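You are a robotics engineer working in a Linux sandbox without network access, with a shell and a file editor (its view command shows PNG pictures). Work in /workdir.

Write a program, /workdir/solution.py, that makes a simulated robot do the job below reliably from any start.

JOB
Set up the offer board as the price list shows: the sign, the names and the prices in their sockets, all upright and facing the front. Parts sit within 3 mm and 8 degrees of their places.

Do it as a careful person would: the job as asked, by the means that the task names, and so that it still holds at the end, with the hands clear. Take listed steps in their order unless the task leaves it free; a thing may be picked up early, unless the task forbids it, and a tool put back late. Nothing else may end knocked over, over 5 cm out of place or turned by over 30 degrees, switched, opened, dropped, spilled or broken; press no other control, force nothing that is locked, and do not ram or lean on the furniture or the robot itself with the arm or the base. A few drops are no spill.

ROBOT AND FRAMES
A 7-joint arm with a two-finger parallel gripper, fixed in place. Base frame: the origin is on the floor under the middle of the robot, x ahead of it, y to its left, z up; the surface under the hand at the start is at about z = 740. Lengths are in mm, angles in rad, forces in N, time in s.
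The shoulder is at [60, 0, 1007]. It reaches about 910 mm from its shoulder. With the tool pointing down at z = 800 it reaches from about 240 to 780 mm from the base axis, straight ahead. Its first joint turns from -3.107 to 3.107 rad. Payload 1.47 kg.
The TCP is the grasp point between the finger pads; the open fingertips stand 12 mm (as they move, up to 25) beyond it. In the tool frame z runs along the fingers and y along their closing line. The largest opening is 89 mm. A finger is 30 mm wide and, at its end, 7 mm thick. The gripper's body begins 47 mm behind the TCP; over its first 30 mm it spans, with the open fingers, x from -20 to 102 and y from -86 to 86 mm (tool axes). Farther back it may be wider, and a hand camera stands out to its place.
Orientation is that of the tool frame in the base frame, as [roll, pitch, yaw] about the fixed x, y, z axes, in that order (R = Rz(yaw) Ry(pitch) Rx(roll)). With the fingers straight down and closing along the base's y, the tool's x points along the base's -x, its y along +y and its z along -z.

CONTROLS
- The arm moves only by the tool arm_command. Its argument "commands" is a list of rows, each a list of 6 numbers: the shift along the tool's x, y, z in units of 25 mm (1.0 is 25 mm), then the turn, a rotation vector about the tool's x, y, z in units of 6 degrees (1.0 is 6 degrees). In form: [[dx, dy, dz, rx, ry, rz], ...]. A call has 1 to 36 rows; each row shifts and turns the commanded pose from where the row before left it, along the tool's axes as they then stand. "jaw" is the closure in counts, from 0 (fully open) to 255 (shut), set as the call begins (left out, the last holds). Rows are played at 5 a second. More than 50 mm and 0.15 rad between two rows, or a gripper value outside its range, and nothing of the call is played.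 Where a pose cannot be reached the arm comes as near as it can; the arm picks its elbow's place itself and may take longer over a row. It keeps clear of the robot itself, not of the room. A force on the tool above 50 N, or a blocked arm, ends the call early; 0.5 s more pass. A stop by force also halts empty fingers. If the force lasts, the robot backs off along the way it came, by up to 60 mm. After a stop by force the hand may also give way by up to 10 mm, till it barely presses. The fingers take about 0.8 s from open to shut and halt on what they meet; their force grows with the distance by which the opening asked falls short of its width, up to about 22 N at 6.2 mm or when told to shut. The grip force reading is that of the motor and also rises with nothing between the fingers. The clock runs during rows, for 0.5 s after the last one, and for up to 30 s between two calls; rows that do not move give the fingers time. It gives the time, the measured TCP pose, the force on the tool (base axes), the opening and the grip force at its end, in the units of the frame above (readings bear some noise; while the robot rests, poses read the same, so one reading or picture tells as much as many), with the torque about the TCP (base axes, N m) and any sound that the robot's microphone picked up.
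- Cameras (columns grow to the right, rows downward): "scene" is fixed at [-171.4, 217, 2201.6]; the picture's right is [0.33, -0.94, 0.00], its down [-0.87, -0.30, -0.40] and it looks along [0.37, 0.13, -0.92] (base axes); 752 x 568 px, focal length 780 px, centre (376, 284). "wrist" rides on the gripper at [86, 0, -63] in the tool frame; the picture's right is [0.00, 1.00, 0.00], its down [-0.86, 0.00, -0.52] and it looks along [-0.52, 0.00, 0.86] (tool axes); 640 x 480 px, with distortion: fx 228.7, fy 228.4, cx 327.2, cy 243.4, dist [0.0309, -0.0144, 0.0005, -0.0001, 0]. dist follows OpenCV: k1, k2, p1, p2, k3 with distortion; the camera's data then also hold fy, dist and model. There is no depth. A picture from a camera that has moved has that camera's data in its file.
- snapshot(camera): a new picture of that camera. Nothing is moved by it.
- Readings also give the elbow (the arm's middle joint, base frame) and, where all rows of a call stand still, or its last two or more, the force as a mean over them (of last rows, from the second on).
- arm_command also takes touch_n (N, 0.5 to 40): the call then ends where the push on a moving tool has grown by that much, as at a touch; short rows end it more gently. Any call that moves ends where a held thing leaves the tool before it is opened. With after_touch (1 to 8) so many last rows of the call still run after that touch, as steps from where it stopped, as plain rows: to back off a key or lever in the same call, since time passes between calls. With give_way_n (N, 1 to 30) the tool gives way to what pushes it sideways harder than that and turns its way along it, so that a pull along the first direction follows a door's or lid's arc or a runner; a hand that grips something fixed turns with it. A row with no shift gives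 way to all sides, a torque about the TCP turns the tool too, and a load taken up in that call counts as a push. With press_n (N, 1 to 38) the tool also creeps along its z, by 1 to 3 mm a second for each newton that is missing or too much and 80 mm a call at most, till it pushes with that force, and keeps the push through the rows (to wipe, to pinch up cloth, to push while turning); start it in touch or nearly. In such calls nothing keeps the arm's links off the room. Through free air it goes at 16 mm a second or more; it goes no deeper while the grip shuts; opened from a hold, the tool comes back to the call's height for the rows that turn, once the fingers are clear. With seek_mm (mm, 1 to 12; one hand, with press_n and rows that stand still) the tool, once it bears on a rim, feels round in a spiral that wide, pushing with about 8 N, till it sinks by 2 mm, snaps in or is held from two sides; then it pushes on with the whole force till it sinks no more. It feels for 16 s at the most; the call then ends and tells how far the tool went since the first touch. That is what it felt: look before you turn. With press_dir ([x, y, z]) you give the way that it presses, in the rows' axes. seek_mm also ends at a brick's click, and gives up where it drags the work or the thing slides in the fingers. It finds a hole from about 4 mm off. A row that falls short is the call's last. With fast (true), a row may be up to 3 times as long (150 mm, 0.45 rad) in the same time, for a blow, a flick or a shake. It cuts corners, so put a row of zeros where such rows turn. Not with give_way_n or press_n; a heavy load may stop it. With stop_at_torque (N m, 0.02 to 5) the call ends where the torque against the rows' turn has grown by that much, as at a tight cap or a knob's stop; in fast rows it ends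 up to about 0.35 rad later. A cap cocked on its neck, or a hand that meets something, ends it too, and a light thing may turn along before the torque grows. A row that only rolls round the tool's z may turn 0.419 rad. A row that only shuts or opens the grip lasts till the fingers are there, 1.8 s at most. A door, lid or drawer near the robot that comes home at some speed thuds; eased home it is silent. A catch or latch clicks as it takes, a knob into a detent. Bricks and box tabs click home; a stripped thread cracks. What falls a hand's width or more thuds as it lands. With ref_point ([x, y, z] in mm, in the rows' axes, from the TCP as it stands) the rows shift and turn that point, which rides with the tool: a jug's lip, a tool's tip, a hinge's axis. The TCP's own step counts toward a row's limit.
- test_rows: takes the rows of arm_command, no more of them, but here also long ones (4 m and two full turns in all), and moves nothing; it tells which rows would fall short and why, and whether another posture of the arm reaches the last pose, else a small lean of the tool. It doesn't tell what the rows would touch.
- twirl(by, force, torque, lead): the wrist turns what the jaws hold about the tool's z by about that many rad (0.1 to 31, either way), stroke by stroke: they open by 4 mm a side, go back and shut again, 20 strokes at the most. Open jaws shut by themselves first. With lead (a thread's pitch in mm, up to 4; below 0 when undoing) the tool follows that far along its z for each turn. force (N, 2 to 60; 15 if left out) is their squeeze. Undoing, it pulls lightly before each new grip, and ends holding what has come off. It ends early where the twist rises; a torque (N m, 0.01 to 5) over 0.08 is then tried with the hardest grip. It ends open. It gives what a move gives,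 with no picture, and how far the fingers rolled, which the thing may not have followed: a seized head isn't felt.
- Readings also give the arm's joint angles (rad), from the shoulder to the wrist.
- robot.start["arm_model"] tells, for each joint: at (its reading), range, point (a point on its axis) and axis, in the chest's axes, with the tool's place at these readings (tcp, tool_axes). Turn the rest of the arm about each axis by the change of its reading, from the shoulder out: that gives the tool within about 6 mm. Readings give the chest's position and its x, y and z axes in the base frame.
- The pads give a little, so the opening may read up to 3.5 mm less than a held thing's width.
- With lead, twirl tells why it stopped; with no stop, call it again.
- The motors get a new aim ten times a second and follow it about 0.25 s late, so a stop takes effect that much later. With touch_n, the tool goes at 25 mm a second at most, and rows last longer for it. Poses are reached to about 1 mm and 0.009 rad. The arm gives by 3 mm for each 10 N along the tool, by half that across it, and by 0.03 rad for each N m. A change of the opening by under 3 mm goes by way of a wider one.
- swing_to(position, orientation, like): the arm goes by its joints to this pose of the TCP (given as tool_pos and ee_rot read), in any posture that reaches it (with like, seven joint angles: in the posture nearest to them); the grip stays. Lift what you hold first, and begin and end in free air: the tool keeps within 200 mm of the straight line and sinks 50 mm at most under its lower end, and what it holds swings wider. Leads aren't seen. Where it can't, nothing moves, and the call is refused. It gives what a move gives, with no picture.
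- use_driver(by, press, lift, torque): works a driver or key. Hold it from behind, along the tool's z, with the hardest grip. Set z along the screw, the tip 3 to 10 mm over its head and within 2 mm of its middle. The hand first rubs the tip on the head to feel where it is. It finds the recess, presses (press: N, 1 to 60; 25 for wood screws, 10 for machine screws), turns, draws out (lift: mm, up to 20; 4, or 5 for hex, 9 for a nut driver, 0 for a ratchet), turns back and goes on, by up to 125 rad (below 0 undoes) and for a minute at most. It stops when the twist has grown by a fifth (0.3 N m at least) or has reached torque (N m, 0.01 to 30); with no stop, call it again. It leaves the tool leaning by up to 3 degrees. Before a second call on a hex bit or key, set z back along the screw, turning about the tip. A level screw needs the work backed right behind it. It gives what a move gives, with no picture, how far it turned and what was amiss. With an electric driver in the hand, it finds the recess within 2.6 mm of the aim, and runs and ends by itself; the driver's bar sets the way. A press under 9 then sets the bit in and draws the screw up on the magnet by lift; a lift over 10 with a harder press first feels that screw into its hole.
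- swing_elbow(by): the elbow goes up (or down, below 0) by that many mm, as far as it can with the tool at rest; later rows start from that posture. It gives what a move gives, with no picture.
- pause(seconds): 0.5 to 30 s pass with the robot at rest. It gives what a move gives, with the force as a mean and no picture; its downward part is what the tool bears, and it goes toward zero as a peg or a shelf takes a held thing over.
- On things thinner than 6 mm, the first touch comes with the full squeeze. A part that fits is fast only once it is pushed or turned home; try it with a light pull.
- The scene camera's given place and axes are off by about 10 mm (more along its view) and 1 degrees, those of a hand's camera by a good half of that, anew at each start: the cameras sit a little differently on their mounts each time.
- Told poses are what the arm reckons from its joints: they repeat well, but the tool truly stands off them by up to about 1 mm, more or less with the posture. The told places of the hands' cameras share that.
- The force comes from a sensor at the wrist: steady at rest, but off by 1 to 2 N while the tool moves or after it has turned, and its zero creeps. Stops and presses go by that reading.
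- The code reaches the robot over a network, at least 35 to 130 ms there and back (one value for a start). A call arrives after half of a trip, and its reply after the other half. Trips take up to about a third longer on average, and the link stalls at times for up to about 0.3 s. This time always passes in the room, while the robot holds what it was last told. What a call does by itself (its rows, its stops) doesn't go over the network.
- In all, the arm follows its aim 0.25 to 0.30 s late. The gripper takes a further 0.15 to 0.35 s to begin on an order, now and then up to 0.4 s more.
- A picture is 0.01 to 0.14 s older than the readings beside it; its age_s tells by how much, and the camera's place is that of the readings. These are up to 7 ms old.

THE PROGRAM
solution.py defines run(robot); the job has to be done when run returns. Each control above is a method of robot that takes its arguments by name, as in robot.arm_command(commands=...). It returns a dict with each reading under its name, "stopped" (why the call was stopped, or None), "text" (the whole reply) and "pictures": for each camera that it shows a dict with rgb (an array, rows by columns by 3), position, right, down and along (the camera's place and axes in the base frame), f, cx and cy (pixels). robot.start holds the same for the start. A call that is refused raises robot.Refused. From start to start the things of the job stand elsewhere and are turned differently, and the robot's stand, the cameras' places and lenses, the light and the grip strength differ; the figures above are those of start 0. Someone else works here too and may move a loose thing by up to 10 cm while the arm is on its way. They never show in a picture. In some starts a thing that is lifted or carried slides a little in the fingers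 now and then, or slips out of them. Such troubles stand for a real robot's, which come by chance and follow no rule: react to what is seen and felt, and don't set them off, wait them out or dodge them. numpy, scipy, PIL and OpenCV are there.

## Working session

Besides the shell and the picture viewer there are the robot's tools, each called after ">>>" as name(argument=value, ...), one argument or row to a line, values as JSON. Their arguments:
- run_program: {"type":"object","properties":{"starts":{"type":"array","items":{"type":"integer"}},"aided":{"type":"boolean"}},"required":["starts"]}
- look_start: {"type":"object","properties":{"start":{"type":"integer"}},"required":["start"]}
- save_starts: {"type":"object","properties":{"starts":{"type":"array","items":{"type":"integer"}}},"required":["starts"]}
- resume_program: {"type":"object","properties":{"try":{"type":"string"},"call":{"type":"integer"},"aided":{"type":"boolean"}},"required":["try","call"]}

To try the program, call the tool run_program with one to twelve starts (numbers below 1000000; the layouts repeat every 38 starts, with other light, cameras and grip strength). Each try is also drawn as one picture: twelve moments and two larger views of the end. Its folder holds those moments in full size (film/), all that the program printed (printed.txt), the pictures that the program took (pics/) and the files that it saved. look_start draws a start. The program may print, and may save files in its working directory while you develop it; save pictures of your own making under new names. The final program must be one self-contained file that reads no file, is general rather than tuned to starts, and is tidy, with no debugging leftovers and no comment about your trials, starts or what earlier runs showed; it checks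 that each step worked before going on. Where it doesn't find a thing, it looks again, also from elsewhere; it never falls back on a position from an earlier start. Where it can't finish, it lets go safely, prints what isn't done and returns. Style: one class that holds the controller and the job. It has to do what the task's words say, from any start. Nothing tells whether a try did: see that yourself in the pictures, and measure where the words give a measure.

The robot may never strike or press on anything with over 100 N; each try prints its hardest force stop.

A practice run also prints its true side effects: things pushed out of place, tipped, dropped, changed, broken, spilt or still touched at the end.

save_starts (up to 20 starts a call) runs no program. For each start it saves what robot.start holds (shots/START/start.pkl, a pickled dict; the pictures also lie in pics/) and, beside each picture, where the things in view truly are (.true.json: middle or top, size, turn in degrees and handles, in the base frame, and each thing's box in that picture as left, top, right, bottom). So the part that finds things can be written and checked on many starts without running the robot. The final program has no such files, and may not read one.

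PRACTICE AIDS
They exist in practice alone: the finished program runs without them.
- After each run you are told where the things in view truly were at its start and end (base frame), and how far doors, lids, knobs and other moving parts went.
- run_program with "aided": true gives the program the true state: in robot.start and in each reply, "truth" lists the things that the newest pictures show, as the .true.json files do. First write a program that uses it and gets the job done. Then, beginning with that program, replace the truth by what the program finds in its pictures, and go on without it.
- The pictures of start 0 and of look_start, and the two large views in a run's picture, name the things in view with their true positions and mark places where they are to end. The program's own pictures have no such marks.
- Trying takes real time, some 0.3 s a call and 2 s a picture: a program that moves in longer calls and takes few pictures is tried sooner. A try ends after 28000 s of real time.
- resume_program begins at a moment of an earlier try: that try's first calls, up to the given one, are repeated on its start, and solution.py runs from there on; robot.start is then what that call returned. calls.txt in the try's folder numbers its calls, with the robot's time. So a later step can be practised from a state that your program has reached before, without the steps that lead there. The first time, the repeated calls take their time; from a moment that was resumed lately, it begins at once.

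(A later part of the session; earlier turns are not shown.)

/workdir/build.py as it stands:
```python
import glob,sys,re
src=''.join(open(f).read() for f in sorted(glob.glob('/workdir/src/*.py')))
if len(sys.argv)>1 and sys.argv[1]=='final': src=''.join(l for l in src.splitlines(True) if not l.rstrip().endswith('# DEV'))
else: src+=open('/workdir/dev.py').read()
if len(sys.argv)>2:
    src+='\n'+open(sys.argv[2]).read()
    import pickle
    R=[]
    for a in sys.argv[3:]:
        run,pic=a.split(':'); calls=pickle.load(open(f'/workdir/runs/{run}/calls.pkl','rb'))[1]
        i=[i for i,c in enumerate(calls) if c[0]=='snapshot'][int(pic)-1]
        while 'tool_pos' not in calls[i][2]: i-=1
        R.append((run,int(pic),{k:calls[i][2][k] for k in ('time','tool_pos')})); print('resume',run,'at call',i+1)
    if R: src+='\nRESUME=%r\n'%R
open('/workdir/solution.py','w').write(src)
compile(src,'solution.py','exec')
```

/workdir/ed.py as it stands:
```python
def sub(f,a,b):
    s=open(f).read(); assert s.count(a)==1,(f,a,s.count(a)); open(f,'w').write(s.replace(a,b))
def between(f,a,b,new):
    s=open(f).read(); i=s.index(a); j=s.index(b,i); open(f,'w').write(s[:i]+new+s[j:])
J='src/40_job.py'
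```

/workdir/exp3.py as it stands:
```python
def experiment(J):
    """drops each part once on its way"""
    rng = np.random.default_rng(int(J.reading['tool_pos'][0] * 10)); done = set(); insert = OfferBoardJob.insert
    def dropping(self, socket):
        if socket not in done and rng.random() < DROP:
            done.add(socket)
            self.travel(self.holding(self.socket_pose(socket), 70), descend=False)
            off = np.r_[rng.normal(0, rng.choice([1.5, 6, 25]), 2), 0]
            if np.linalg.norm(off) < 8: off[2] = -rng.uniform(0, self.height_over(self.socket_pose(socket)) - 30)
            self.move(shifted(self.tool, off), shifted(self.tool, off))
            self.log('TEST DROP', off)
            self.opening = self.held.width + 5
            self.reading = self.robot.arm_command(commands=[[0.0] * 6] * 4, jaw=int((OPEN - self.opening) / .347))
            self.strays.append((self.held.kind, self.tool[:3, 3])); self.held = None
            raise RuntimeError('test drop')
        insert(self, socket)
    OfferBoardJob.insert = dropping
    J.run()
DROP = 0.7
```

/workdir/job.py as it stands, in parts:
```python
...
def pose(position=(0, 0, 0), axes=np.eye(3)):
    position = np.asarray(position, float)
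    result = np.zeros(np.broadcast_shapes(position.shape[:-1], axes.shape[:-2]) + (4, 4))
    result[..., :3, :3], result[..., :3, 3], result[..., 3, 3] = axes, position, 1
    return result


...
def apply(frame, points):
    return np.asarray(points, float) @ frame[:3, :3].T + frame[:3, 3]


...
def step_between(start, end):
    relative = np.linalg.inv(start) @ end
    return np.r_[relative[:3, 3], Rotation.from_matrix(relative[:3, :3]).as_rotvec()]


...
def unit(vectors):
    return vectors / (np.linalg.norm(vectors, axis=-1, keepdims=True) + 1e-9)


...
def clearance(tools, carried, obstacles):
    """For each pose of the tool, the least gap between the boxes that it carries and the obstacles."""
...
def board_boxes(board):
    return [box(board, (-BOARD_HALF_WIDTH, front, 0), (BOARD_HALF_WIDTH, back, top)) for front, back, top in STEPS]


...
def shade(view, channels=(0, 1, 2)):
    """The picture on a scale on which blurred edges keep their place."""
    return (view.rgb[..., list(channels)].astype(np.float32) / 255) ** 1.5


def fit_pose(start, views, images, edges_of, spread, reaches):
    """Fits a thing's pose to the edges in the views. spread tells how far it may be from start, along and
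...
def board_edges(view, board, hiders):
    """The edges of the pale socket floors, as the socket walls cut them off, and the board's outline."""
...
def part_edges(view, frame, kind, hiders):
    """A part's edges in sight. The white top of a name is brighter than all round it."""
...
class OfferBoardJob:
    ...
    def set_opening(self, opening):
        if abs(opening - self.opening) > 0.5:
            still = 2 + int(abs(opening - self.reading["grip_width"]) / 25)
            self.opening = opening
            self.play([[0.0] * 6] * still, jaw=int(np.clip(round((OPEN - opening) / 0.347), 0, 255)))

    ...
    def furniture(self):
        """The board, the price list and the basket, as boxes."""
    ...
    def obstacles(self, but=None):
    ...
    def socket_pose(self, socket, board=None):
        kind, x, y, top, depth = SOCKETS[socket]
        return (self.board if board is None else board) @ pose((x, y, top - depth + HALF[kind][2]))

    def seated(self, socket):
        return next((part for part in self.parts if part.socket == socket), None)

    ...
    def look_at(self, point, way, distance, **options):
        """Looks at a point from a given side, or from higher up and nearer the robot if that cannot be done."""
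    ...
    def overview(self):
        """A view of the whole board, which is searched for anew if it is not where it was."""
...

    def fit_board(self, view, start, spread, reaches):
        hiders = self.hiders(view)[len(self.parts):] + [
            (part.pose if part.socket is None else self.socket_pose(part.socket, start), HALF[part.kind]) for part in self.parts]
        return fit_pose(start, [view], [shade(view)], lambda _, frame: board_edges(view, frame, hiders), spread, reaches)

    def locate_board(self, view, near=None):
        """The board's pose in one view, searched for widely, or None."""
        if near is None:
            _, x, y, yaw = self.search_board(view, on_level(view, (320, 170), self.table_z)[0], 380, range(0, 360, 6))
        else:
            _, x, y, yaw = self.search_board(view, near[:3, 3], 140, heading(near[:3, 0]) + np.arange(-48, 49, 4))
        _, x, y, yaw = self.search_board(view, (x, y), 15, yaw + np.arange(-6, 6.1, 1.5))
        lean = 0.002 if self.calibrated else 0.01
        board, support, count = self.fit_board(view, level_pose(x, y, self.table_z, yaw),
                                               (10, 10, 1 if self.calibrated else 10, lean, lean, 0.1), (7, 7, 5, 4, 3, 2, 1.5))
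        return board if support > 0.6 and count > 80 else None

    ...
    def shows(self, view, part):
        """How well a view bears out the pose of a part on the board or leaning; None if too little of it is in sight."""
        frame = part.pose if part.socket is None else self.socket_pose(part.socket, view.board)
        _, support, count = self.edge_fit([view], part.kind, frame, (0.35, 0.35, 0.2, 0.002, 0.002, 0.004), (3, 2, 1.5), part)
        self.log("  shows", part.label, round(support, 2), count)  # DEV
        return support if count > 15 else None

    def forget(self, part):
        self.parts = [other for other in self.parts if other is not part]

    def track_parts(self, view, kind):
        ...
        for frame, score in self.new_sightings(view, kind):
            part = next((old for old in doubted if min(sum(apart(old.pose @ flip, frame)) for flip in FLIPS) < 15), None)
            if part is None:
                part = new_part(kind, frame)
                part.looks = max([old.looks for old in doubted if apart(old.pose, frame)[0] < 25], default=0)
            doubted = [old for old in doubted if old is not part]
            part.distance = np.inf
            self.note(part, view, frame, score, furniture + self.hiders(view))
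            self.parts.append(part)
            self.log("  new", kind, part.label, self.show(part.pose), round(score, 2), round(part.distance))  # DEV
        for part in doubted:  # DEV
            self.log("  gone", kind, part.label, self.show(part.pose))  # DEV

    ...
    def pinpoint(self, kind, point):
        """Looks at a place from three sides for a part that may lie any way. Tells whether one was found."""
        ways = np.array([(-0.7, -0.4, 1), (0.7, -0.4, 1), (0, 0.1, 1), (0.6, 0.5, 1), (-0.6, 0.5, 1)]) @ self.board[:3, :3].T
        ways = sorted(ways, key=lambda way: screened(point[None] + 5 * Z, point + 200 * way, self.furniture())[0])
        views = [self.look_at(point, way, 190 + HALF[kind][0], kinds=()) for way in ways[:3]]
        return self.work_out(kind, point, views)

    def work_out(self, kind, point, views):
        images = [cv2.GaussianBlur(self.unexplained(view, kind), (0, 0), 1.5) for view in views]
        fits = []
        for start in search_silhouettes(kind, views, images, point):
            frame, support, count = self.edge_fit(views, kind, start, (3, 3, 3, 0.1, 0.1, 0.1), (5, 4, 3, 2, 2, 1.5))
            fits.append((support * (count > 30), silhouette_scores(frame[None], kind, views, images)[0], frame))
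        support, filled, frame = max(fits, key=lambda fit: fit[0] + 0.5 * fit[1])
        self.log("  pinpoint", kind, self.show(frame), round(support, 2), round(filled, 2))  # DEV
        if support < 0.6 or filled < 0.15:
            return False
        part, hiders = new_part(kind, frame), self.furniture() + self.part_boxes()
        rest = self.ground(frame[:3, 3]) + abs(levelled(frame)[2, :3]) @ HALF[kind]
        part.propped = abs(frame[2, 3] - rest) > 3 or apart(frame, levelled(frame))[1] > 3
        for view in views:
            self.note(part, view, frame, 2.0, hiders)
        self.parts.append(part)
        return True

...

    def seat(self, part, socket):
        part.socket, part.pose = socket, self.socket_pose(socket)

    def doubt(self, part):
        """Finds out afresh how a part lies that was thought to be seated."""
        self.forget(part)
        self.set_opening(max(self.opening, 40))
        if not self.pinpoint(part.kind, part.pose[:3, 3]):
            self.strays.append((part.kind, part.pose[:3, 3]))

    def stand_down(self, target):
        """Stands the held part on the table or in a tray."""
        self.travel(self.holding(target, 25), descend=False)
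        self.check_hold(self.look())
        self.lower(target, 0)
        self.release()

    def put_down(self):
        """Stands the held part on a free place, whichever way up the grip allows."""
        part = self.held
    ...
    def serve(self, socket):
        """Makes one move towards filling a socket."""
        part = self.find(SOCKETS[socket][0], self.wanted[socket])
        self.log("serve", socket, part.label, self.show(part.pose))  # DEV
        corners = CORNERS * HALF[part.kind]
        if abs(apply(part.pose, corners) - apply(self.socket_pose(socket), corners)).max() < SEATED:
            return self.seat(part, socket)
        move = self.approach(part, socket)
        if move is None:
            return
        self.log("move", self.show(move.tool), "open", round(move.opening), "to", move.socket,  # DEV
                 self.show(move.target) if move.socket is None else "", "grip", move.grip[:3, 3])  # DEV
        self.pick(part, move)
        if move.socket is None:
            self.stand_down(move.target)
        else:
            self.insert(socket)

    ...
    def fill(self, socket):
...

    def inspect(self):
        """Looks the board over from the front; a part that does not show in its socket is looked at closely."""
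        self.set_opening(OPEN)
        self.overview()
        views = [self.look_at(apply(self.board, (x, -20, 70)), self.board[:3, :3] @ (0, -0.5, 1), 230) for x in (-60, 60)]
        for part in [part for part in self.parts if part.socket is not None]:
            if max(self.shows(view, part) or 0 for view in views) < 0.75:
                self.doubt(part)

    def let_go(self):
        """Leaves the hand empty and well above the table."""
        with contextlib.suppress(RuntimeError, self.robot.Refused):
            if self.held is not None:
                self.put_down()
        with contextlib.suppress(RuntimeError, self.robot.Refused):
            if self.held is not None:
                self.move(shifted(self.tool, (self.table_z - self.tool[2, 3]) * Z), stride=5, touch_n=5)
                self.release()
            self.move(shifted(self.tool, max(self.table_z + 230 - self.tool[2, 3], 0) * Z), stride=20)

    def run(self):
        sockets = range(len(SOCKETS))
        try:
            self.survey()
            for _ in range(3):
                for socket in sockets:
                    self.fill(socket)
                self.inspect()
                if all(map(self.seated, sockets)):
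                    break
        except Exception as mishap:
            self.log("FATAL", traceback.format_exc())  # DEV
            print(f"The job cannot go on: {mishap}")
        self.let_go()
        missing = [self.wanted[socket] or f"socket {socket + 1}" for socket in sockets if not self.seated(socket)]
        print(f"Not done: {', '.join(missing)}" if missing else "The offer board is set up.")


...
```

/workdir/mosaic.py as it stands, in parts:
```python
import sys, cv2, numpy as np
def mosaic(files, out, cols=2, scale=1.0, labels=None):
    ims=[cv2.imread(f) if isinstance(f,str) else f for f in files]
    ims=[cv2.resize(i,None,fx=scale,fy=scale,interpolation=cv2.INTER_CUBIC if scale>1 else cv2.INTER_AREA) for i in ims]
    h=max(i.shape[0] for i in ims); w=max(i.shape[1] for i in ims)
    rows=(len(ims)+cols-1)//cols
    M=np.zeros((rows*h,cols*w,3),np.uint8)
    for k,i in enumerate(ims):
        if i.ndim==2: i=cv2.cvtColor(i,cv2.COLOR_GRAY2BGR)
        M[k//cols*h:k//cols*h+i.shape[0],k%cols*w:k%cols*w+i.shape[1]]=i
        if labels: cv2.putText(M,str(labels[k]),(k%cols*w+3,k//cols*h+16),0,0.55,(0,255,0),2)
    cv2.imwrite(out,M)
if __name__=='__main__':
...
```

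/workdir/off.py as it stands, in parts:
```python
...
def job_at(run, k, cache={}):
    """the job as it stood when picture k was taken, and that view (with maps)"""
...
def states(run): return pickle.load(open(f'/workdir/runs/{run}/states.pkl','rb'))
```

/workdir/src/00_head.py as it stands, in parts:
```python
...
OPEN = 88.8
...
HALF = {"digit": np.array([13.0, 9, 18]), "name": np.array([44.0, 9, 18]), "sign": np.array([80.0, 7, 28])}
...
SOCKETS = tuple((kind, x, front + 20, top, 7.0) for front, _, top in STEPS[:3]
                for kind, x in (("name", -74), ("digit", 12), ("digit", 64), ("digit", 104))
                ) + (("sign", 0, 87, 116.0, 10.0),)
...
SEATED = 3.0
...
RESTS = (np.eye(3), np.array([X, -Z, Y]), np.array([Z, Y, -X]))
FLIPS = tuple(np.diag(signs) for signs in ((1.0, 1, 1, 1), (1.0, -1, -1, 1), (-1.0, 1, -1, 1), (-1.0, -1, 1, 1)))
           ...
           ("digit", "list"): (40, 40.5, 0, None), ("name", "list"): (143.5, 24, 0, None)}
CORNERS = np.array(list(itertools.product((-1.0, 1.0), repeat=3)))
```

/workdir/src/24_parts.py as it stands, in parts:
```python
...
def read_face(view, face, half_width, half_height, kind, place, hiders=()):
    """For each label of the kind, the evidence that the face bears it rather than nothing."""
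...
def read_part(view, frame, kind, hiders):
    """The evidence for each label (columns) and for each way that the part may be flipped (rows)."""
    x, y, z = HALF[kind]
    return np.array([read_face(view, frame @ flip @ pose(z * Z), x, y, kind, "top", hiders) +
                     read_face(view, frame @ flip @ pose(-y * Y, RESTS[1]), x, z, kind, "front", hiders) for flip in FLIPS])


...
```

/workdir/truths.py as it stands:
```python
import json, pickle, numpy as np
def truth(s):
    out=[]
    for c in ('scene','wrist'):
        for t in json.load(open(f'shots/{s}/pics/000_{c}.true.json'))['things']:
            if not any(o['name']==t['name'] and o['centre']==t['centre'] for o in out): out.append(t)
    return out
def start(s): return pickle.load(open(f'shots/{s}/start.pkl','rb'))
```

View /workdir/tmp/a.png

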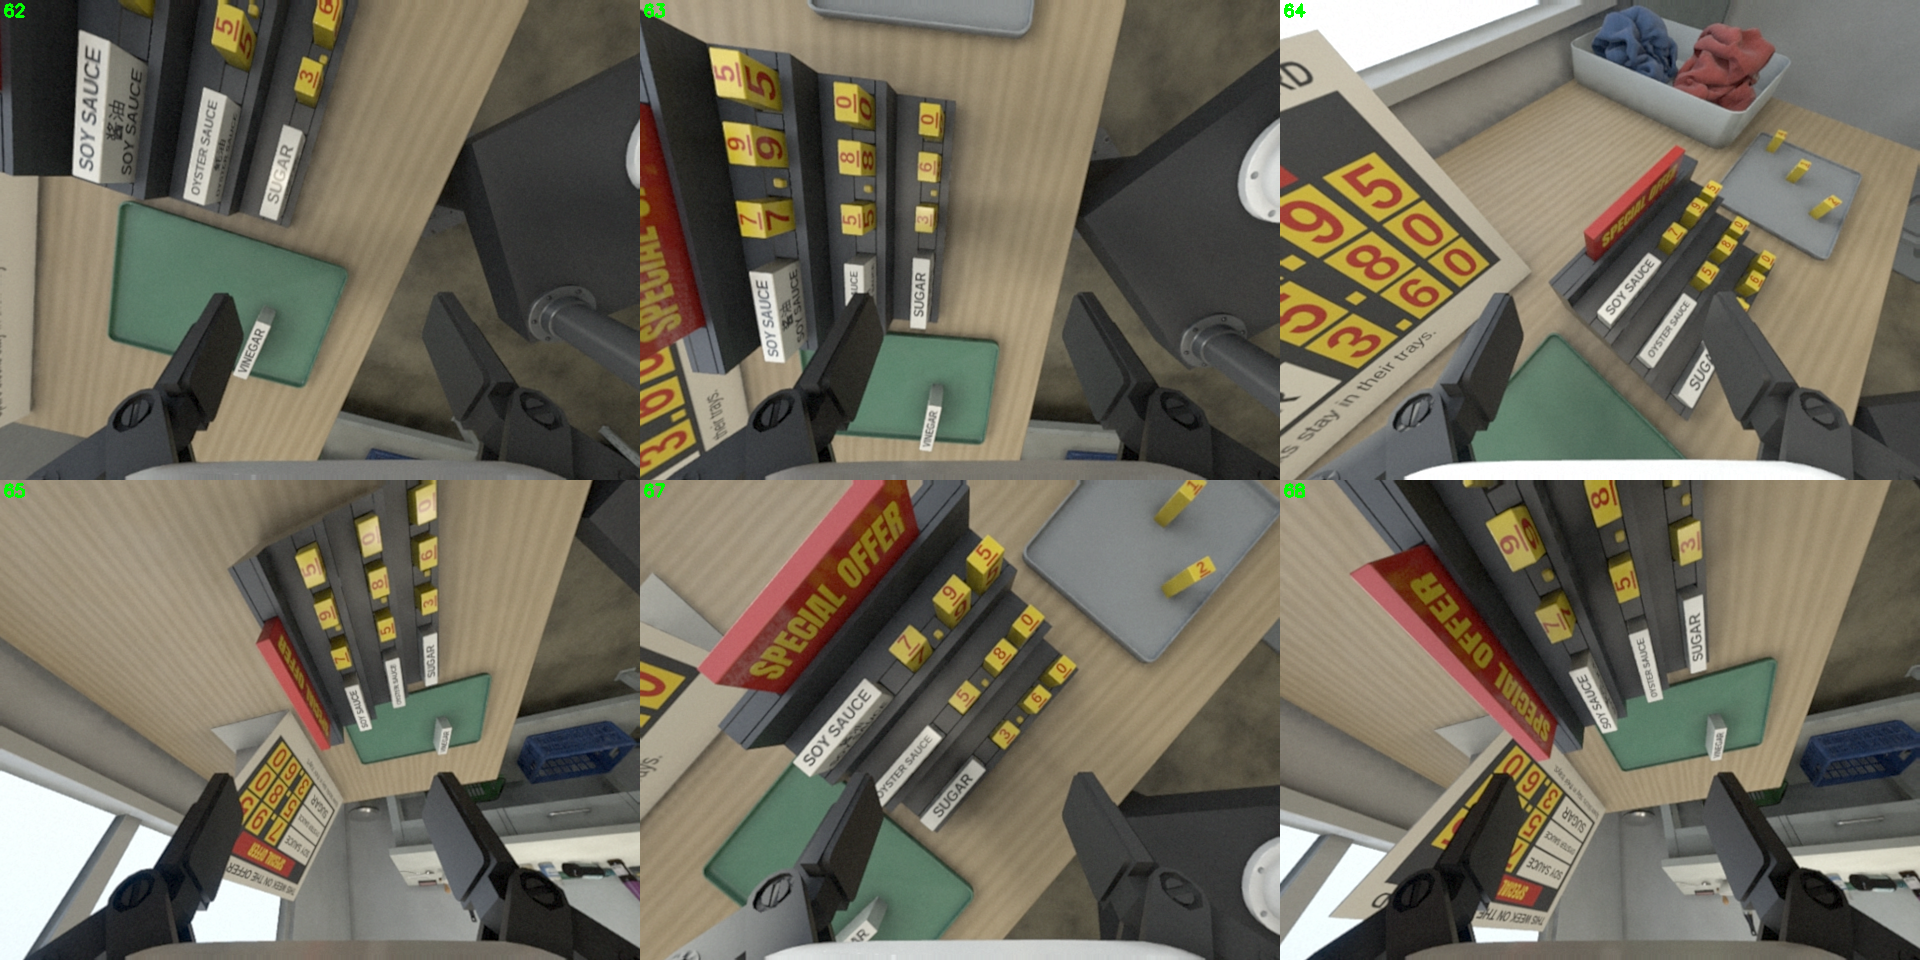

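```bash
cd /workdir && cat > /tmp/e.py <<'EOF'
from ed import *
sub('src/24_parts.py','''    x, y, z = HALF[kind]
    return np.array([read_face(view, frame @ flip @ pose(z * Z), x, y, kind, "top", hiders) +
                     read_face(view, frame @ flip @ pose(-y * Y, RESTS[1]), x, z, kind, "front", hiders) for flip in FLIPS])
''','''    x, y, z = HALF[kind]
    return np.array([read_face(view, frame @ flip @ pose(z * Z), x, y, kind, "top", hiders) +
                     read_face(view, frame @ flip @ pose(-y * Y, RESTS[1]), x, PRINTED, kind, "front", hiders) for flip in FLIPS])
''')
sub('src/00_head.py','''CORNERS = np.array''','''PRINTED = 18.0
CORNERS = np.array''')
between(J,'    def seat(self, part, socket):','    def stand_down','''    def seat(self, part, socket):
        part.socket, part.pose = socket, self.socket_pose(socket)

    def in_place(self, frame, socket):
        corners = CORNERS * HALF[SOCKETS[socket][0]]
        return abs(apply(frame, corners) - apply(self.socket_pose(socket), corners)).max() < SEATED

    def doubt(self, part):
        """Finds out afresh how a part lies that was thought to be seated."""
        self.forget(part)
        self.set_opening(max(self.opening, 40))
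        found = self.pinpoint(part.kind, part.pose[:3, 3])
        if found is None:
            self.strays.append((part.kind, part.pose[:3, 3]))
        elif found.label is None and any(self.in_place(found.pose @ flip, part.socket) for flip in FLIPS):
            self.forget(found)
            self.parts.append(part)

''')
sub(J,'''        corners = CORNERS * HALF[part.kind]
        if abs(apply(part.pose, corners) - apply(self.socket_pose(socket), corners)).max() < SEATED:
''','''        if self.in_place(part.pose, socket):
''')
sub(J,'''for a part that may lie any way. Tells whether one was found."""''','''for a part that may lie any way. Gives the part or None."""''')
sub(J,'''        if support < 0.6 or filled < 0.15:
            return False
''','''        sunk = clearance(frame[None], [(np.eye(4), HALF[kind])], self.obstacles())[0] < -14
        if support < 0.6 or filled < 0.15 or sunk:
            return None
''')
sub(J,'''        self.parts.append(part)
        return True

    def hunt''','''        self.parts.append(part)
        return part

    def hunt''')
between(J,'    def inspect(self):','    def let_go','''    def inspect(self):
        """Looks the board over from the front; a part that does not show in its socket is looked at closely."""
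        self.set_opening(OPEN)
        self.overview()
        views = []
        for part in [part for part in self.parts if part.socket is not None]:
            oblique = [view for view in views if unit((view.pose - part.pose)[:3, 3])[2] < 0.94]
            if not any((self.shows(view, part) or 0) > 0.8 for view in oblique):
                views.append(self.look_at(part.pose[:3, 3], self.board[:3, :3] @ (0, -0.6, 1), 230))
                if (self.shows(views[-1], part) or 0) < 0.75:
                    self.doubt(part)

''')
sub(J,'''                for socket in sockets:
                    self.fill(socket)
                self.inspect()
                if all(map(self.seated, sockets)):
                    break
''','''                for socket in sockets:
                    self.fill(socket)
                self.inspect()
                if all(map(self.seated, sockets)):
                    break
''')
EOF
python /tmp/e.py 2>&1 || (cp /tmp/e.py e_.py && python e_.py; rm e_.py); cat > t30.py <<'EOF'
from off import *
J,v=job_at('013_start14',67)
for k in (64,65,66,67,68,69,70,71,72):
    J,v=job_at('013_start14',k)
    print(k, read_part(v,J.socket_pose(12),'sign',J.furniture()).T)
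EOF
python t30.py; for r in 013_start3 013_start13 013_start19; do grep -h "^  board\|^serve" runs/$r/log.txt | tail -22 | cut -c1-70; done
```

```text
64 [[ 0.73  0.   -0.05  0.  ]]
65 [[ 0.7   0.   -0.05  0.  ]]
66 [[0. 0. 0. 0.]]
67 [[ 1.76  0.   -0.05  0.  ]]
68 [[ 1.57  0.   -0.06  0.  ]]
69 [[ 1.71  0.   -0.07  0.  ]]
70 [[ 0.   -0.76  0.   -1.02]]
71 [[0. 0. 0. 0.]]
72 [[0. 0. 0. 0.]]
serve 7 0 [478 39 758|yaw -86 up 0.00 0.00 1.00]
  board 0.99 120 [ 0.2  0.2  0.1 -0.1  0.1  0. ]
  board 0.95 48 [ 0.5  0.3 -0.2 -0.   0.  -0.1]
  board 0.99 88 [-0.7 -0.3  0.1 -0.1  0.1  0. ]
serve 8 SOY SAUCE [226 347 758|yaw -106 up 0.00 -0.00 1.00]
  board 0.99 71 [ 0.3  0.1 -0.1  0.  -0.  -0. ]
  board 0.98 93 [ 0.1  0.  -0.1 -0.  -0.   0. ]
serve 9 7 [447 566 758|yaw 64 up -0.00 0.00 1.00]
  board 1.0 125 [-0.4 -0.2 -0.3 -0.2  0.  -0. ]
  board 0.99 108 [ 0.1  0.2 -0.1 -0.1 -0.   0. ]
serve 10 9 [322 209 758|yaw 159 up 0.00 0.00 1.00]
  board 0.66 52 [ 2.5  0.   1.1 -0.   0.  -0. ]
  board 1.0 74 [-2.4 -0.1  0.1 -0.   0.  -0. ]
  board 1.0 73 [-0.2 -0.2  0.  -0.   0.   0. ]
serve 11 5 [593 15 762|yaw -41 up 0.00 -0.00 1.00]
  board 1.0 63 [-0.   0.2 -0.  -0.1 -0.   0. ]
  board 1.0 57 [ 0.1  0.2  0.1 -0.1  0.  -0. ]
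serve 12 SPECIAL OFFER [220 618 772|yaw 103 up -0.00 0.00 1.00]
  board 0.98 82 [-0.1 -0.4 -0.8 -0.1  0.  -0.1]
  board 0.88 52 [-0.3 -0.1 -0.8 -0.   0.   0. ]
  board 0.99 36 [ 0.5  0.1 -0.4 -0.   0.   0.1]
  board 0.84 47 [-0.5 -0.1 -0.1 -0.  -0.  -0. ]
serve 6 8 [448 97 758|yaw -172 up 0.00 0.00 1.00]
  board 1.0 135 [ 0.9  0.4 -0.  -0.  -0.  -0. ]
  board 0.99 113 [-0.7 -0.1  0.3 -0.1  0.1  0.1]
serve 7 0 [695 107 759|yaw 164 up -0.00 0.00 1.00]
  board 0.98 119 [-0.2 -0.7  0.  -0.1  0.1 -0.1]
  board 0.92 86 [-0.2  0.  -0.  -0.1  0.1 -0. ]
serve 8 SOY SAUCE [156 655 763|yaw -24 up -0.00 0.00 1.00]
  board 0.9 80 [ 0.7 -0.3  0.   0.  -0.  -0. ]
  board 0.86 75 [ 0.8  0.4  0.3  0.  -0.  -0.1]
serve 9 7 [478 33 759|yaw -86 up 0.00 -0.00 1.00]
  board 0.95 122 [-0.9 -0.2  0.  -0.  -0.   0.1]
  board 0.91 106 [-0.6  0.2  0.2 -0.1 -0.   0. ]
serve 10 9 [614 -53 758|yaw 155 up -0.00 0.00 1.00]
  board 0.92 75 [ 0.7  0.6  0.3 -0.  -0.  -0. ]
  board 0.88 72 [ 0.2  0.5  1.  -0.   0.   0. ]
serve 11 5 [323 187 759|yaw -163 up 0.00 -0.00 1.00]
  board 0.96 65 [-0.4 -1.1 -0.  -0.   0.   0. ]
  board 0.93 48 [ 0.2  0.   0.2 -0.   0.   0. ]
serve 12 SPECIAL OFFER [228 681 773|yaw -45 up -0.00 0.00 1.00]
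  board 0.95 79 [ 0.2  0.7  0.1  0.   0.  -0.1]
  board 0.77 67 [ 0.5 -0.5  0.2  0.  -0.  -0.2]
  board 0.82 58 [-0.7  0.6 -0.   0.   0.   0.3]
  board 1.0 49 [ 0.2  6.2  0.1 -0.  -0.   0. ]
  board 0.86 48 [-4.6  4.2 -0.6 -0.   0.2 -1.6]
  board 0.98 55 [ 0.1  6.4 -0.  -0.   0.   0. ]
  board 1.0 41 [-1.1  1.4  0.2  0.   0.   0. ]
  board 0.81 67 [ 0.1 -0.4  0.9 -0.1 -0.   0. ]
  board 0.87 61 [-0.1  0.1 -0.3 -0.  -0.   0. ]
  board 0.88 50 [ 0.1 -0.1 -0.2  0.   0.   0. ]
  board 0.89 46 [-1.   1.7 -2.4 -0.1  0.1 -0. ]
  board 0.98 53 [ 0.2  0.4  0.1 -0.1 -0.  -0.1]
  board 1.0 43 [-0.1 -0.  -0.1 -0.   0.  -0. ]
  board 0.81 47 [-5.9 -0.6  0.2 -0.   0.2 -2.2]
  board 0.65 132 [-0.2 -0.7 -0.4 -0.   0.   0. ]
  board 0.62 94 [-0.6  0.3 -1.3 -0.2  0.1  0.4]
  board 0.77 96 [ 0.7 -4.5 -0.5  0.3  0.  -0.3]
  board 0.66 59 [-0.1 -0.7 -0.3  0.  -0.   0.1]
  board 0.93 47 [ 0.1 -0.2  0.  -0.  -0.  -0.1]
  board 0.86 51 [ 0.2  0.1 -0.2  0.   0.  -0. ]
  board 1.0 53 [-0.2  5.8 -0.1 -0.   0.   0. ]
  board 1.0 42 [-1.1  1.3  0.2 -0.  -0.  -0.1]
  board 0.83 67 [ 0.5 -0.5  1.2 -0.1 -0.  -0. ]
  board 0.88 61 [-0.1  0.1  1.6  0.   0.1  0.1]
  board 0.98 55 [-1.1 -0.3  2.4 -0.  -0.  -0. ]
```

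```bash
cd /workdir && cat > t31.py <<'EOF'
from off import *
import time
for run in sys.argv[1:]:
    S=states(run); out=[]; t0=time.time()
    ref=S[12]['board']
    for k in range(10,min(len(S),80)):
        J,v=job_at(run,k)
        if not J.calibrated: continue
        n=sum(p.socket is not None for p in J.parts)
        if len(board_edges(v,J.board,J.hiders(v)).points)<40: continue
        b,s,c=J.fit_board(v,ref,(3,3,1,.002,.002,.02),(5,4,3,2,1.5))
        d=step_between(ref,b); out.append((k,n,s,c,*d[:3],np.degrees(d[5])))
    out=np.array(out)
    for lo,hi in ((0,4),(5,8),(9,12),(13,13)):
        o=out[(out[:,1]>=lo)&(out[:,1]<=hi)]
        print(run,lo,hi,len(o),'sup min %.2f'%o[:,2].min(),'mean',o[:,4:].mean(0),'sd',o[:,4:].std(0),'max',abs(o[:,4:]).max(0))
    print(time.time()-t0)
EOF
python t31.py 013_start14 013_start19 013_start3
cat > e_.py <<'EOF'
from ed import *
between(J,'    def fit_board(','    def locate_board','''    def fit_board(self, view, start, spread, reaches):
        """Fits the board, with the parts that are seated in it, to a view."""
        hiders = self.hiders(view)[len(self.parts):] + [
            (part.pose if part.socket is None else self.socket_pose(part.socket, start), HALF[part.kind]) for part in self.parts]

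        def edges_of(_, frame):
            groups = [board_edges(view, frame, hiders)] + [
                part_edges(view, self.socket_pose(part.socket, frame), part.kind, hiders + board_boxes(frame))
                for part in self.parts if part.socket is not None]
            return Record(**{key: np.concatenate([vars(group)[key] for group in groups]) for key in vars(groups[0])})

        return fit_pose(start, [view], [shade(view)], edges_of, spread, reaches)

''')
EOF
python e_.py; echo; python t31.py 013_start14 013_start19 013_start3
```

```text
013_start14 0 4 18 sup min 0.50 mean [-0.05  0.3  -0.17 -0.03] sd [0.78 0.41 0.53 0.07] max [2.07 1.15 1.61 0.16]
013_start14 5 8 10 sup min 0.76 mean [-0.18  0.39 -0.04 -0.01] sd [0.44 0.37 0.27 0.03] max [1.26 1.46 0.5  0.05]
013_start14 9 12 19 sup min 0.44 mean [ 0.25  0.   -0.19 -0.01] sd [0.6  0.35 0.38 0.11] max [1.4  1.11 0.99 0.33]
013_start14 13 13 3 sup min 0.81 mean [ 0.22 -0.16 -0.22 -0.01] sd [0.21 0.1  0.62 0.04] max [0.46 0.26 0.69 0.06]
3.285296678543091
013_start19 0 4 14 sup min 0.86 mean [-0.26  0.38 -0.24 -0.03] sd [0.51 0.63 0.25 0.05] max [1.57 2.18 0.98 0.12]
013_start19 5 8 8 sup min 0.72 mean [ 0.    0.13 -0.01 -0.03] sd [0.19 0.31 0.17 0.05] max [0.34 0.68 0.29 0.12]
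013_start19 9 12 18 sup min 0.44 mean [ 0.   -0.04 -0.12 -0.04] sd [0.31 1.42 0.26 0.07] max [0.8  5.63 0.74 0.22]
013_start19 13 13 4 sup min 0.98 mean [-0.08 -0.1  -0.14 -0.01] sd [0.12 0.04 0.07 0.06] max [0.26 0.16 0.23 0.09]
3.063276529312134
013_start3 0 4 15 sup min 0.90 mean [ 0.48  0.15  0.09 -0.03] sd [0.63 0.53 0.21 0.07] max [1.96 1.39 0.45 0.27]
013_start3 5 8 12 sup min 0.64 mean [0.24 0.04 0.26 0.  ] sd [0.28 0.37 0.36 0.08] max [0.91 0.98 1.21 0.24]
013_start3 9 12 9 sup min 0.67 mean [ 0.56 -0.03  0.01 -0.04] sd [0.78 0.12 0.49 0.03] max [2.75 0.23 1.14 0.09]
013_start3 13 13 3 sup min 0.86 mean [ 0.06 -0.3  -0.43 -0.04] sd [0.24 0.04 0.31 0.02] max [0.39 0.34 0.84 0.06]
2.132050037384033

013_start14 0 4 18 sup min 0.63 mean [-0.04  0.21 -0.15 -0.08] sd [0.75 0.43 0.42 0.11] max [2.14 1.07 0.97 0.27]
013_start14 5 8 10 sup min 0.81 mean [-0.07  0.15  0.2   0.02] sd [0.24 0.44 0.22 0.08] max [0.76 1.34 0.64 0.13]
013_start14 9 12 19 sup min 0.74 mean [ 0.03  0.13  0.04 -0.01] sd [0.44 0.2  0.36 0.08] max [0.76 0.66 0.74 0.14]
013_start14 13 13 3 sup min 0.84 mean [ 0.04 -0.05 -0.16 -0.09] sd [0.15 0.11 0.79 0.07] max [0.2  0.21 0.94 0.14]
4.302659749984741
013_start19 0 4 14 sup min 0.87 mean [-0.23  0.21 -0.14 -0.02] sd [0.54 0.72 0.28 0.1 ] max [1.66 2.18 0.98 0.23]
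013_start19 5 8 8 sup min 0.87 mean [ 0.04 -0.17  0.2  -0.15] sd [0.24 0.23 0.11 0.09] max [0.43 0.66 0.33 0.34]
013_start19 9 12 18 sup min 0.80 mean [ 0.   -0.06 -0.06 -0.05] sd [0.27 0.28 0.34 0.11] max [0.51 0.69 0.77 0.21]
013_start19 13 13 4 sup min 0.87 mean [ 0.   -0.26 -0.41 -0.19] sd [0.17 0.12 0.09 0.11] max [0.26 0.45 0.53 0.34]
3.947262763977051
013_start3 0 4 15 sup min 0.82 mean [0.52 0.06 0.1  0.  ] sd [0.69 0.39 0.2  0.09] max [2.34 0.8  0.41 0.18]
013_start3 5 8 12 sup min 0.65 mean [0.34 0.03 0.22 0.02] sd [0.18 0.18 0.26 0.1 ] max [0.78 0.32 0.95 0.24]
013_start3 9 12 9 sup min 0.81 mean [ 0.27  0.01 -0.36 -0.03] sd [0.56 0.32 0.35 0.04] max [1.24 0.84 1.03 0.08]
013_start3 13 13 3 sup min 0.92 mean [ 0.15 -0.03 -0.82 -0.01] sd [0.19 0.06 0.42 0.02] max [0.41 0.1  1.41 0.04]
2.731576442718506
```

```bash
cd /workdir && python build.py exp exp3.py && echo ok
```

```text
ok
```

>>> run_program(
  starts=[0,6,22,33],
  aided=true,
)

```text
start 0: the program ran to its end; ended at 2904 s after 1720 calls; force stops 0; side effects: none; picture: runs/014_start0/film.png
truly, at the start (base frame, mm): offer board middle [414.0, 400.0, 798.0], turned -45.0 degrees; offer sign middle [264.0, 646.0, 772.0], turned -45.0 degrees; soy sauce name block middle [245.0, 561.0, 762.0], turned 66.0 degrees; number seven block middle [416.0, 138.0, 758.0], turned 18.0 degrees; number nine block middle [275.0, 241.0, 758.0], turned 101.0 degrees; number five block middle [382.0, 220.0, 758.0], turned 97.0 degrees; oyster sauce name block middle [190.0, 337.0, 758.0], turned -47.0 degrees; number five block middle [811.0, 73.0, 758.0], turned -56.0 degrees; number eight block middle [693.0, 459.0, 758.0], turned -178.0 degrees; number zero block middle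 [350.0, 175.0, 758.0], turned 150.0 degrees; sugar name block middle [349.0, 662.0, 758.0], turned -23.0 degrees; number three block middle [607.0, 422.0, 758.0], turned -156.0 degrees; number six block middle [501.0, 268.0, 758.0], turned 53.0 degrees; number zero block middle [702.0, -38.0, 758.0], turned 78.0 degrees; number two block middle [530.0, 127.0, 762.0], turned -64.0 degrees; number one block middle [618.0, 132.0, 762.0], turned -44.0 degrees
truly, at the end (base frame, mm): offer board middle [461.0, 394.0, 798.0], turned -46.0 degrees; offer sign middle [627.0, 556.0, 747.0], turned -45.0 degrees; soy sauce name block middle [435.0, 472.0, 831.0], turned -46.0 degrees; number seven block middle [494.0, 410.0, 831.0], turned -46.0 degrees; number nine block middle [531.0, 373.0, 831.0], turned -46.0 degrees; number five block middle [453.0, 370.0, 799.0], turned -46.0 degrees; oyster sauce name block middle [393.0, 431.0, 799.0], turned -46.0 degrees; number five block middle [558.0, 343.0, 831.0], turned -46.0 degrees; number eight block middle [489.0, 332.0, 799.0], turned -46.0 degrees; number zero block middle [474.0, 263.0, 767.0], turned -46.0 degrees; sugar name block middle [372.0, 396.0, 765.0], turned -47.0 degrees; number three block middle [411.0, 330.0, 767.0], turned -46.0 degrees; number six block middle [447.0, 292.0, 767.0], turned -46.0 degrees; number zero block middle [517.0, 303.0, 799.0], turned -46.0 degrees; number two block middle [536.0, 122.0, 762.0], turned -65.0 degrees; number tray middle [604.0, 147.0, 746.0], turned -45.0 degrees
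'SUGAR': test drop
'SUGAR': the part is not between the pads
'SUGAR': the part is not between the pads
'SUGAR': the part is not between the pads
'SUGAR': the part is not between the pads
'SUGAR': the part is not between the pads
'SUGAR': the part is not between the pads
'SUGAR': the part is not between the pads
'SUGAR': the part slipped out of the fingers
'SUGAR': there is no way to take it
'3': test drop
'0': test drop
'0': the part does not go into its socket
'0': the part does not go into its socket
'0': the part does not go into its socket
'0': the part does not go into its socket
'0': the part does not go into its socket
'0': the part does not go into its socket
'0': the part does not go into its socket
'0': the part does not go into its socket
'0': the part does not go into its socket
'OYSTER SAUCE': test drop
'5': test drop
'8': test drop
'0': test drop
'0': it found no way there; nothing moved
'SOY SAUCE': test drop
'7': test drop
'9': test drop
'9': the part is not between the pads
'9': the part is not between the pads
'9': the part is not between the pads
'5': test drop
'SPECIAL OFFER': test drop
'SPECIAL OFFER': it was not found
'SUGAR': there is no way to take it
'SUGAR': there is no way to take it
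'SUGAR': there is no way to take it
'SUGAR': there is no way to take it
'SUGAR': there is no way to take it
'SUGAR': there is no way to take it
'SUGAR': there is no way to take it
'SUGAR': there is no way to take it
'SUGAR': there is no way to take it
'SUGAR': there is no way to take it
'SPECIAL OFFER': it was not found
'SUGAR': there is no way to take it
'SUGAR': there is no way to take it
'SUGAR': there is no way to take it
'SUGAR': there is no way to take it
'SUGAR': there is no way to take it
'SUGAR': there is no way to take it
'SUGAR': there is no way to take it
'SUGAR': there is no way to take it
'SUGAR': there is no way to take it
'SUGAR': there is no way to take it
'SPECIAL OFFER': it was not found
Not done: SUGAR, SPECIAL OFFER
cpu 227 s, robot 2904 s, 354 pictures

start 6: the program ran to its end; ended at 2267 s after 1297 calls; force stops 0; side effects: none; picture: runs/014_start6/film.png
truly, at the start (base frame, mm): offer board middle [458.0, 109.0, 798.0], turned -93.0 degrees; offer sign middle [546.0, 390.0, 772.0], turned -93.0 degrees; soy sauce name block middle [650.0, 121.0, 758.0], turned -1.0 degrees; number seven block middle [304.0, -40.0, 758.0], turned -18.0 degrees; number nine block middle [513.0, -248.0, 762.0], turned -90.0 degrees; number five block middle [614.0, -44.0, 758.0], turned -81.0 degrees; oyster sauce name block middle [639.0, 371.0, 758.0], turned -76.0 degrees; number five block middle [511.0, -360.0, 758.0], turned -88.0 degrees; number eight block middle [771.0, 40.0, 758.0], turned 17.0 degrees; number zero block middle [302.0, 29.0, 758.0], turned -34.0 degrees; sugar name block middle [260.0, 322.0, 749.0], turned 97.0 degrees; number three block middle [287.0, -253.0, 758.0], turned 102.0 degrees; number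 six block middle [484.0, -457.0, 758.0], turned -151.0 degrees; number zero block middle [459.0, -186.0, 762.0], turned 78.0 degrees; number two block middle [355.0, -175.0, 762.0], turned -110.0 degrees
truly, at the end (base frame, mm): offer board middle [462.0, 102.0, 798.0], turned -96.0 degrees; offer sign middle [548.0, 92.0, 874.0], turned -97.0 degrees; soy sauce name block middle [506.0, 172.0, 831.0], turned -96.0 degrees; number seven block middle [496.0, 87.0, 831.0], turned -96.0 degrees; number nine block middle [490.0, 35.0, 831.0], turned -97.0 degrees; number five block middle [393.0, 10.0, 765.0], turned 179.0 degrees; oyster sauce name block middle [448.0, 178.0, 799.0], turned -97.0 degrees; number five block middle [438.0, 92.0, 799.0], turned -96.0 degrees; number eight block middle [432.0, 41.0, 799.0], turned -97.0 degrees; number zero block middle [455.0, 80.0, 801.0], turned 159.0 degrees; sugar name block middle [391.0, 185.0, 767.0], turned -96.0 degrees; number three block middle [381.0, 99.0, 767.0], turned -96.0 degrees; number six block middle [375.0, 48.0, 767.0], turned -97.0 degrees; number zero block middle [352.0, 10.0, 765.0], turned -96.0 degrees; number two block middle [356.0, -175.0, 762.0], turned -110.0 degrees; name tray middle [438.0, 395.0, 746.0], turned -93.0 degrees
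 to take it
'0': there is no way to take it
'0': there is no way to take it
'0': there is no way to take it
'0': there is no way to take it
'SOY SAUCE': test drop
'SOY SAUCE': the part slipped out of the fingers
'9': test drop
'5': test drop
'5': there is no way to a pose
'5': there is no way to take it
'5': there is no way to take it
'5': there is no way to take it
'5': there is no way to take it
'5': there is no way to take it
'5': there is no way to take it
'5': there is no way to take it
'SPECIAL OFFER': test drop
'0': there is no way to take it
'0': there is no way to take it
'0': there is no way to take it
'0': there is no way to take it
'0': there is no way to take it
'0': there is no way to take it
'0': there is no way to take it
'0': there is no way to take it
'0': there is no way to take it
'0': there is no way to take it
'0': there is no way to take it
'0': there is no way to take it
'0': there is no way to take it
'0': there is no way to take it
'0': there is no way to take it
'0': there is no way to take it
'0': there is no way to take it
'0': there is no way to take it
'0': there is no way to take it
'0': there is no way to take it
'5': there is no way to take it
'5': there is no way to take it
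'5': there is no way to take it
'5': there is no way to take it
'5': there is no way to take it
'5': there is no way to take it
'5': there is no way to take it
'5': there is no way to take it
'5': there is no way to take it
'5': there is no way to take it
'0': there is no way to take it
'0': there is no way to take it
'0': there is no way to take it
'0': there is no way to take it
'0': there is no way to take it
'0': there is no way to take it
'0': there is no way to take it
'0': there is no way to take it
'0': there is no way to take it
'0': there is no way to take it
'0': there is no way to take it
'0': there is no way to take it
'0': there is no way to take it
'0': there is no way to take it
'0': there is no way to take it
'0': there is no way to take it
'0': there is no way to take it
'0': there is no way to take it
'0': there is no way to take it
'0': there is no way to take it
'5': there is no way to take it
'5': there is no way to take it
'5': there is no way to take it
'5': there is no way to take it
'5': there is no way to take it
'5': there is no way to take it
'5': there is no way to take it
'5': there is no way to take it
'5': there is no way to take it
'5': there is no way to take it
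Not done: 0, 0, 5
cpu 407 s, robot 2267 s, 233 pictures

start 22: the program ran to its end; ended at 4524 s after 2590 calls; force stops 0; side effects: none; picture: runs/014_start22/film.png
truly, at the start (base frame, mm): offer board middle [436.0, 359.0, 798.0], turned -49.0 degrees; offer sign middle [289.0, 621.0, 772.0], turned -43.0 degrees; soy sauce name block middle [237.0, 522.0, 762.0], turned -40.0 degrees; number seven block middle [679.0, 414.0, 758.0], turned 74.0 degrees; number nine block middle [748.0, 355.0, 758.0], turned 154.0 degrees; number five block middle [682.0, 287.0, 758.0], turned 81.0 degrees; oyster sauce name block middle [204.0, 331.0, 758.0], turned 171.0 degrees; number five block middle [610.0, 300.0, 749.0], turned -179.0 degrees; number eight block middle [396.0, 107.0, 758.0], turned -113.0 degrees; number zero block middle [440.0, 123.0, 749.0], turned -65.0 degrees; sugar name block middle [278.0, 559.0, 762.0], turned -60.0 degrees; number three block middle [670.0, 67.0, 762.0], turned 71.0 degrees; number six block middle [283.0, 291.0, 758.0], turned -174.0 degrees; number zero block middle [689.0, -145.0, 758.0], turned 6.0 degrees; number two block middle [552.0, 92.0, 762.0], turned -65.0 degrees; number one block middle [640.0, 95.0, 762.0], turned -45.0 degrees
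truly, at the end (base frame, mm): offer board middle [525.0, 339.0, 798.0], turned -70.0 degrees; offer sign middle [585.0, 361.0, 861.0], turned -71.0 degrees; soy sauce name block middle [533.0, 421.0, 831.0], turned -70.0 degrees; number seven block middle [562.0, 340.0, 831.0], turned -71.0 degrees; number nine block middle [550.0, 262.0, 806.0], turned -69.0 degrees; number five block middle [459.0, 356.0, 769.0], turned 21.0 degrees; oyster sauce name block middle [501.0, 393.0, 797.0], turned -69.0 degrees; number five block middle [678.0, 250.0, 749.0], turned 152.0 degrees; number eight block middle [524.0, 271.0, 799.0], turned -72.0 degrees; number zero block middle [484.0, 215.0, 767.0], turned -70.0 degrees; sugar name block middle [424.0, 382.0, 767.0], turned -70.0 degrees; number three block middle [453.0, 301.0, 767.0], turned -70.0 degrees; number six block middle [470.0, 252.0, 767.0], turned -70.0 degrees; number zero block middle [537.0, 236.0, 798.0], turned -70.0 degrees; number two block middle [562.0, 66.0, 762.0], turned -73.0 degrees; number tray middle [632.0, 79.0, 746.0], turned -53.0 degrees
no way to take it
'OYSTER SAUCE': there is no way to take it
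'OYSTER SAUCE': there is no way to take it
'OYSTER SAUCE': there is no way to take it
'OYSTER SAUCE': there is no way to take it
'5': there is no way to take it
'5': there is no way to take it
'5': there is no way to take it
'5': there is no way to take it
'5': there is no way to take it
'5': there is no way to take it
'5': there is no way to take it
'5': there is no way to take it
'5': there is no way to take it
'5': there is no way to take it
'0': the part does not go into its socket
'0': the part does not go into its socket
'0': the part does not go into its socket
'0': the part does not go into its socket
'0': the part does not go into its socket
'0': the part does not go into its socket
'0': the part does not go into its socket
'0': the part does not go into its socket
'0': the part does not go into its socket
'9': it was not found
'5': there is no way to take it
'5': there is no way to take it
'5': there is no way to take it
'5': there is no way to take it
'5': there is no way to take it
'5': there is no way to take it
'5': there is no way to take it
'5': there is no way to take it
'5': there is no way to take it
'5': there is no way to take it
'SPECIAL OFFER': it was not found
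'OYSTER SAUCE': there is no way to take it
'OYSTER SAUCE': there is no way to take it
'OYSTER SAUCE': there is no way to take it
'OYSTER SAUCE': there is no way to take it
'OYSTER SAUCE': there is no way to take it
'OYSTER SAUCE': there is no way to take it
'OYSTER SAUCE': there is no way to take it
'OYSTER SAUCE': there is no way to take it
'OYSTER SAUCE': there is no way to take it
'OYSTER SAUCE': there is no way to take it
'5': there is no way to take it
'5': there is no way to take it
'5': there is no way to take it
'5': there is no way to take it
'5': there is no way to take it
'5': there is no way to take it
'5': there is no way to take it
'5': there is no way to take it
'5': there is no way to take it
'5': there is no way to take it
'0': it was not found
'9': it was not found
'5': there is no way to take it
'5': there is no way to take it
'5': there is no way to take it
'5': there is no way to take it
'5': there is no way to take it
'5': there is no way to take it
'5': there is no way to take it
'5': there is no way to take it
'5': there is no way to take it
'5': there is no way to take it
'SPECIAL OFFER': it was not found
Not done: OYSTER SAUCE, 5, 0, 9, 5, SPECIAL OFFER
cpu 578 s, robot 4524 s, 612 pictures

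start 33: the program ran to its end; ended at 1456 s after 839 calls; force stops 1, the hardest at 50 N; side effects: none; picture: runs/014_start33/film.png
truly, at the start (base frame, mm): offer board middle [345.0, 469.0, 798.0], turned -47.0 degrees; offer sign middle [193.0, 716.0, 772.0], turned -45.0 degrees; soy sauce name block middle [139.0, 428.0, 758.0], turned 177.0 degrees; number seven block middle [581.0, 276.0, 762.0], turned -19.0 degrees; number nine block middle [489.0, 343.0, 762.0], turned -98.0 degrees; number five block middle [609.0, 40.0, 758.0], turned 41.0 degrees; oyster sauce name block middle [299.0, 733.0, 758.0], turned -40.0 degrees; number five block middle [564.0, 21.0, 758.0], turned 22.0 degrees; number eight block middle [294.0, 264.0, 758.0], turned 55.0 degrees; number zero block middle [355.0, 174.0, 758.0], turned -88.0 degrees; sugar name block middle [133.0, 699.0, 762.0], turned -48.0 degrees; number three block middle [494.0, 606.0, 758.0], turned 128.0 degrees; number six block middle [243.0, 334.0, 758.0], turned 67.0 degrees; number zero block middle [663.0, 105.0, 758.0], turned -169.0 degrees; vinegar name block middle [58.0, 624.0, 762.0], turned -51.0 degrees; name tray middle [117.0, 640.0, 746.0], turned -45.0 degrees
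truly, at the end (base frame, mm): offer board middle [345.0, 469.0, 798.0], turned -47.0 degrees; offer sign middle [410.0, 528.0, 874.0], turned -47.0 degrees; soy sauce name block middle [321.0, 547.0, 831.0], turned -47.0 degrees; number seven block middle [380.0, 485.0, 831.0], turned -48.0 degrees; number nine block middle [414.0, 446.0, 831.0], turned -48.0 degrees; number five block middle [337.0, 445.0, 799.0], turned -48.0 degrees; oyster sauce name block middle [279.0, 508.0, 799.0], turned -48.0 degrees; number five block middle [441.0, 416.0, 831.0], turned -47.0 degrees; number eight block middle [371.0, 407.0, 799.0], turned -47.0 degrees; number zero block middle [399.0, 378.0, 799.0], turned -47.0 degrees; sugar name block middle [236.0, 469.0, 767.0], turned -47.0 degrees; number three block middle [294.0, 406.0, 767.0], turned -47.0 degrees; number six block middle [329.0, 368.0, 767.0], turned -48.0 degrees; number zero block middle [356.0, 339.0, 767.0], turned -48.0 degrees; number two block middle [447.0, 198.0, 762.0], turned -65.0 degrees; number tray middle [514.0, 223.0, 746.0], turned -45.0 degrees
'3': test drop
'6': test drop
'0': test drop
'OYSTER SAUCE': test drop
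'0': test drop
'0': the part is not between the pads
'SOY SAUCE': test drop
'SOY SAUCE': it was not found
'9': test drop
'9': the arm was stopped: stopped in row 5: the held thing left the tool; the commanded pose is now the measured one
'9': the arm was stopped: stopped in row 3: the force on the tool passed its limit at 50 N (the readings are from after the stop); the commanded pose is now the measured one
'5': test drop
'SPECIAL OFFER': test drop
'SOY SAUCE': it was not found
'SOY SAUCE': it was not found
Not done: SOY SAUCE
cpu 86 s, robot 1456 s, 174 pictures
```

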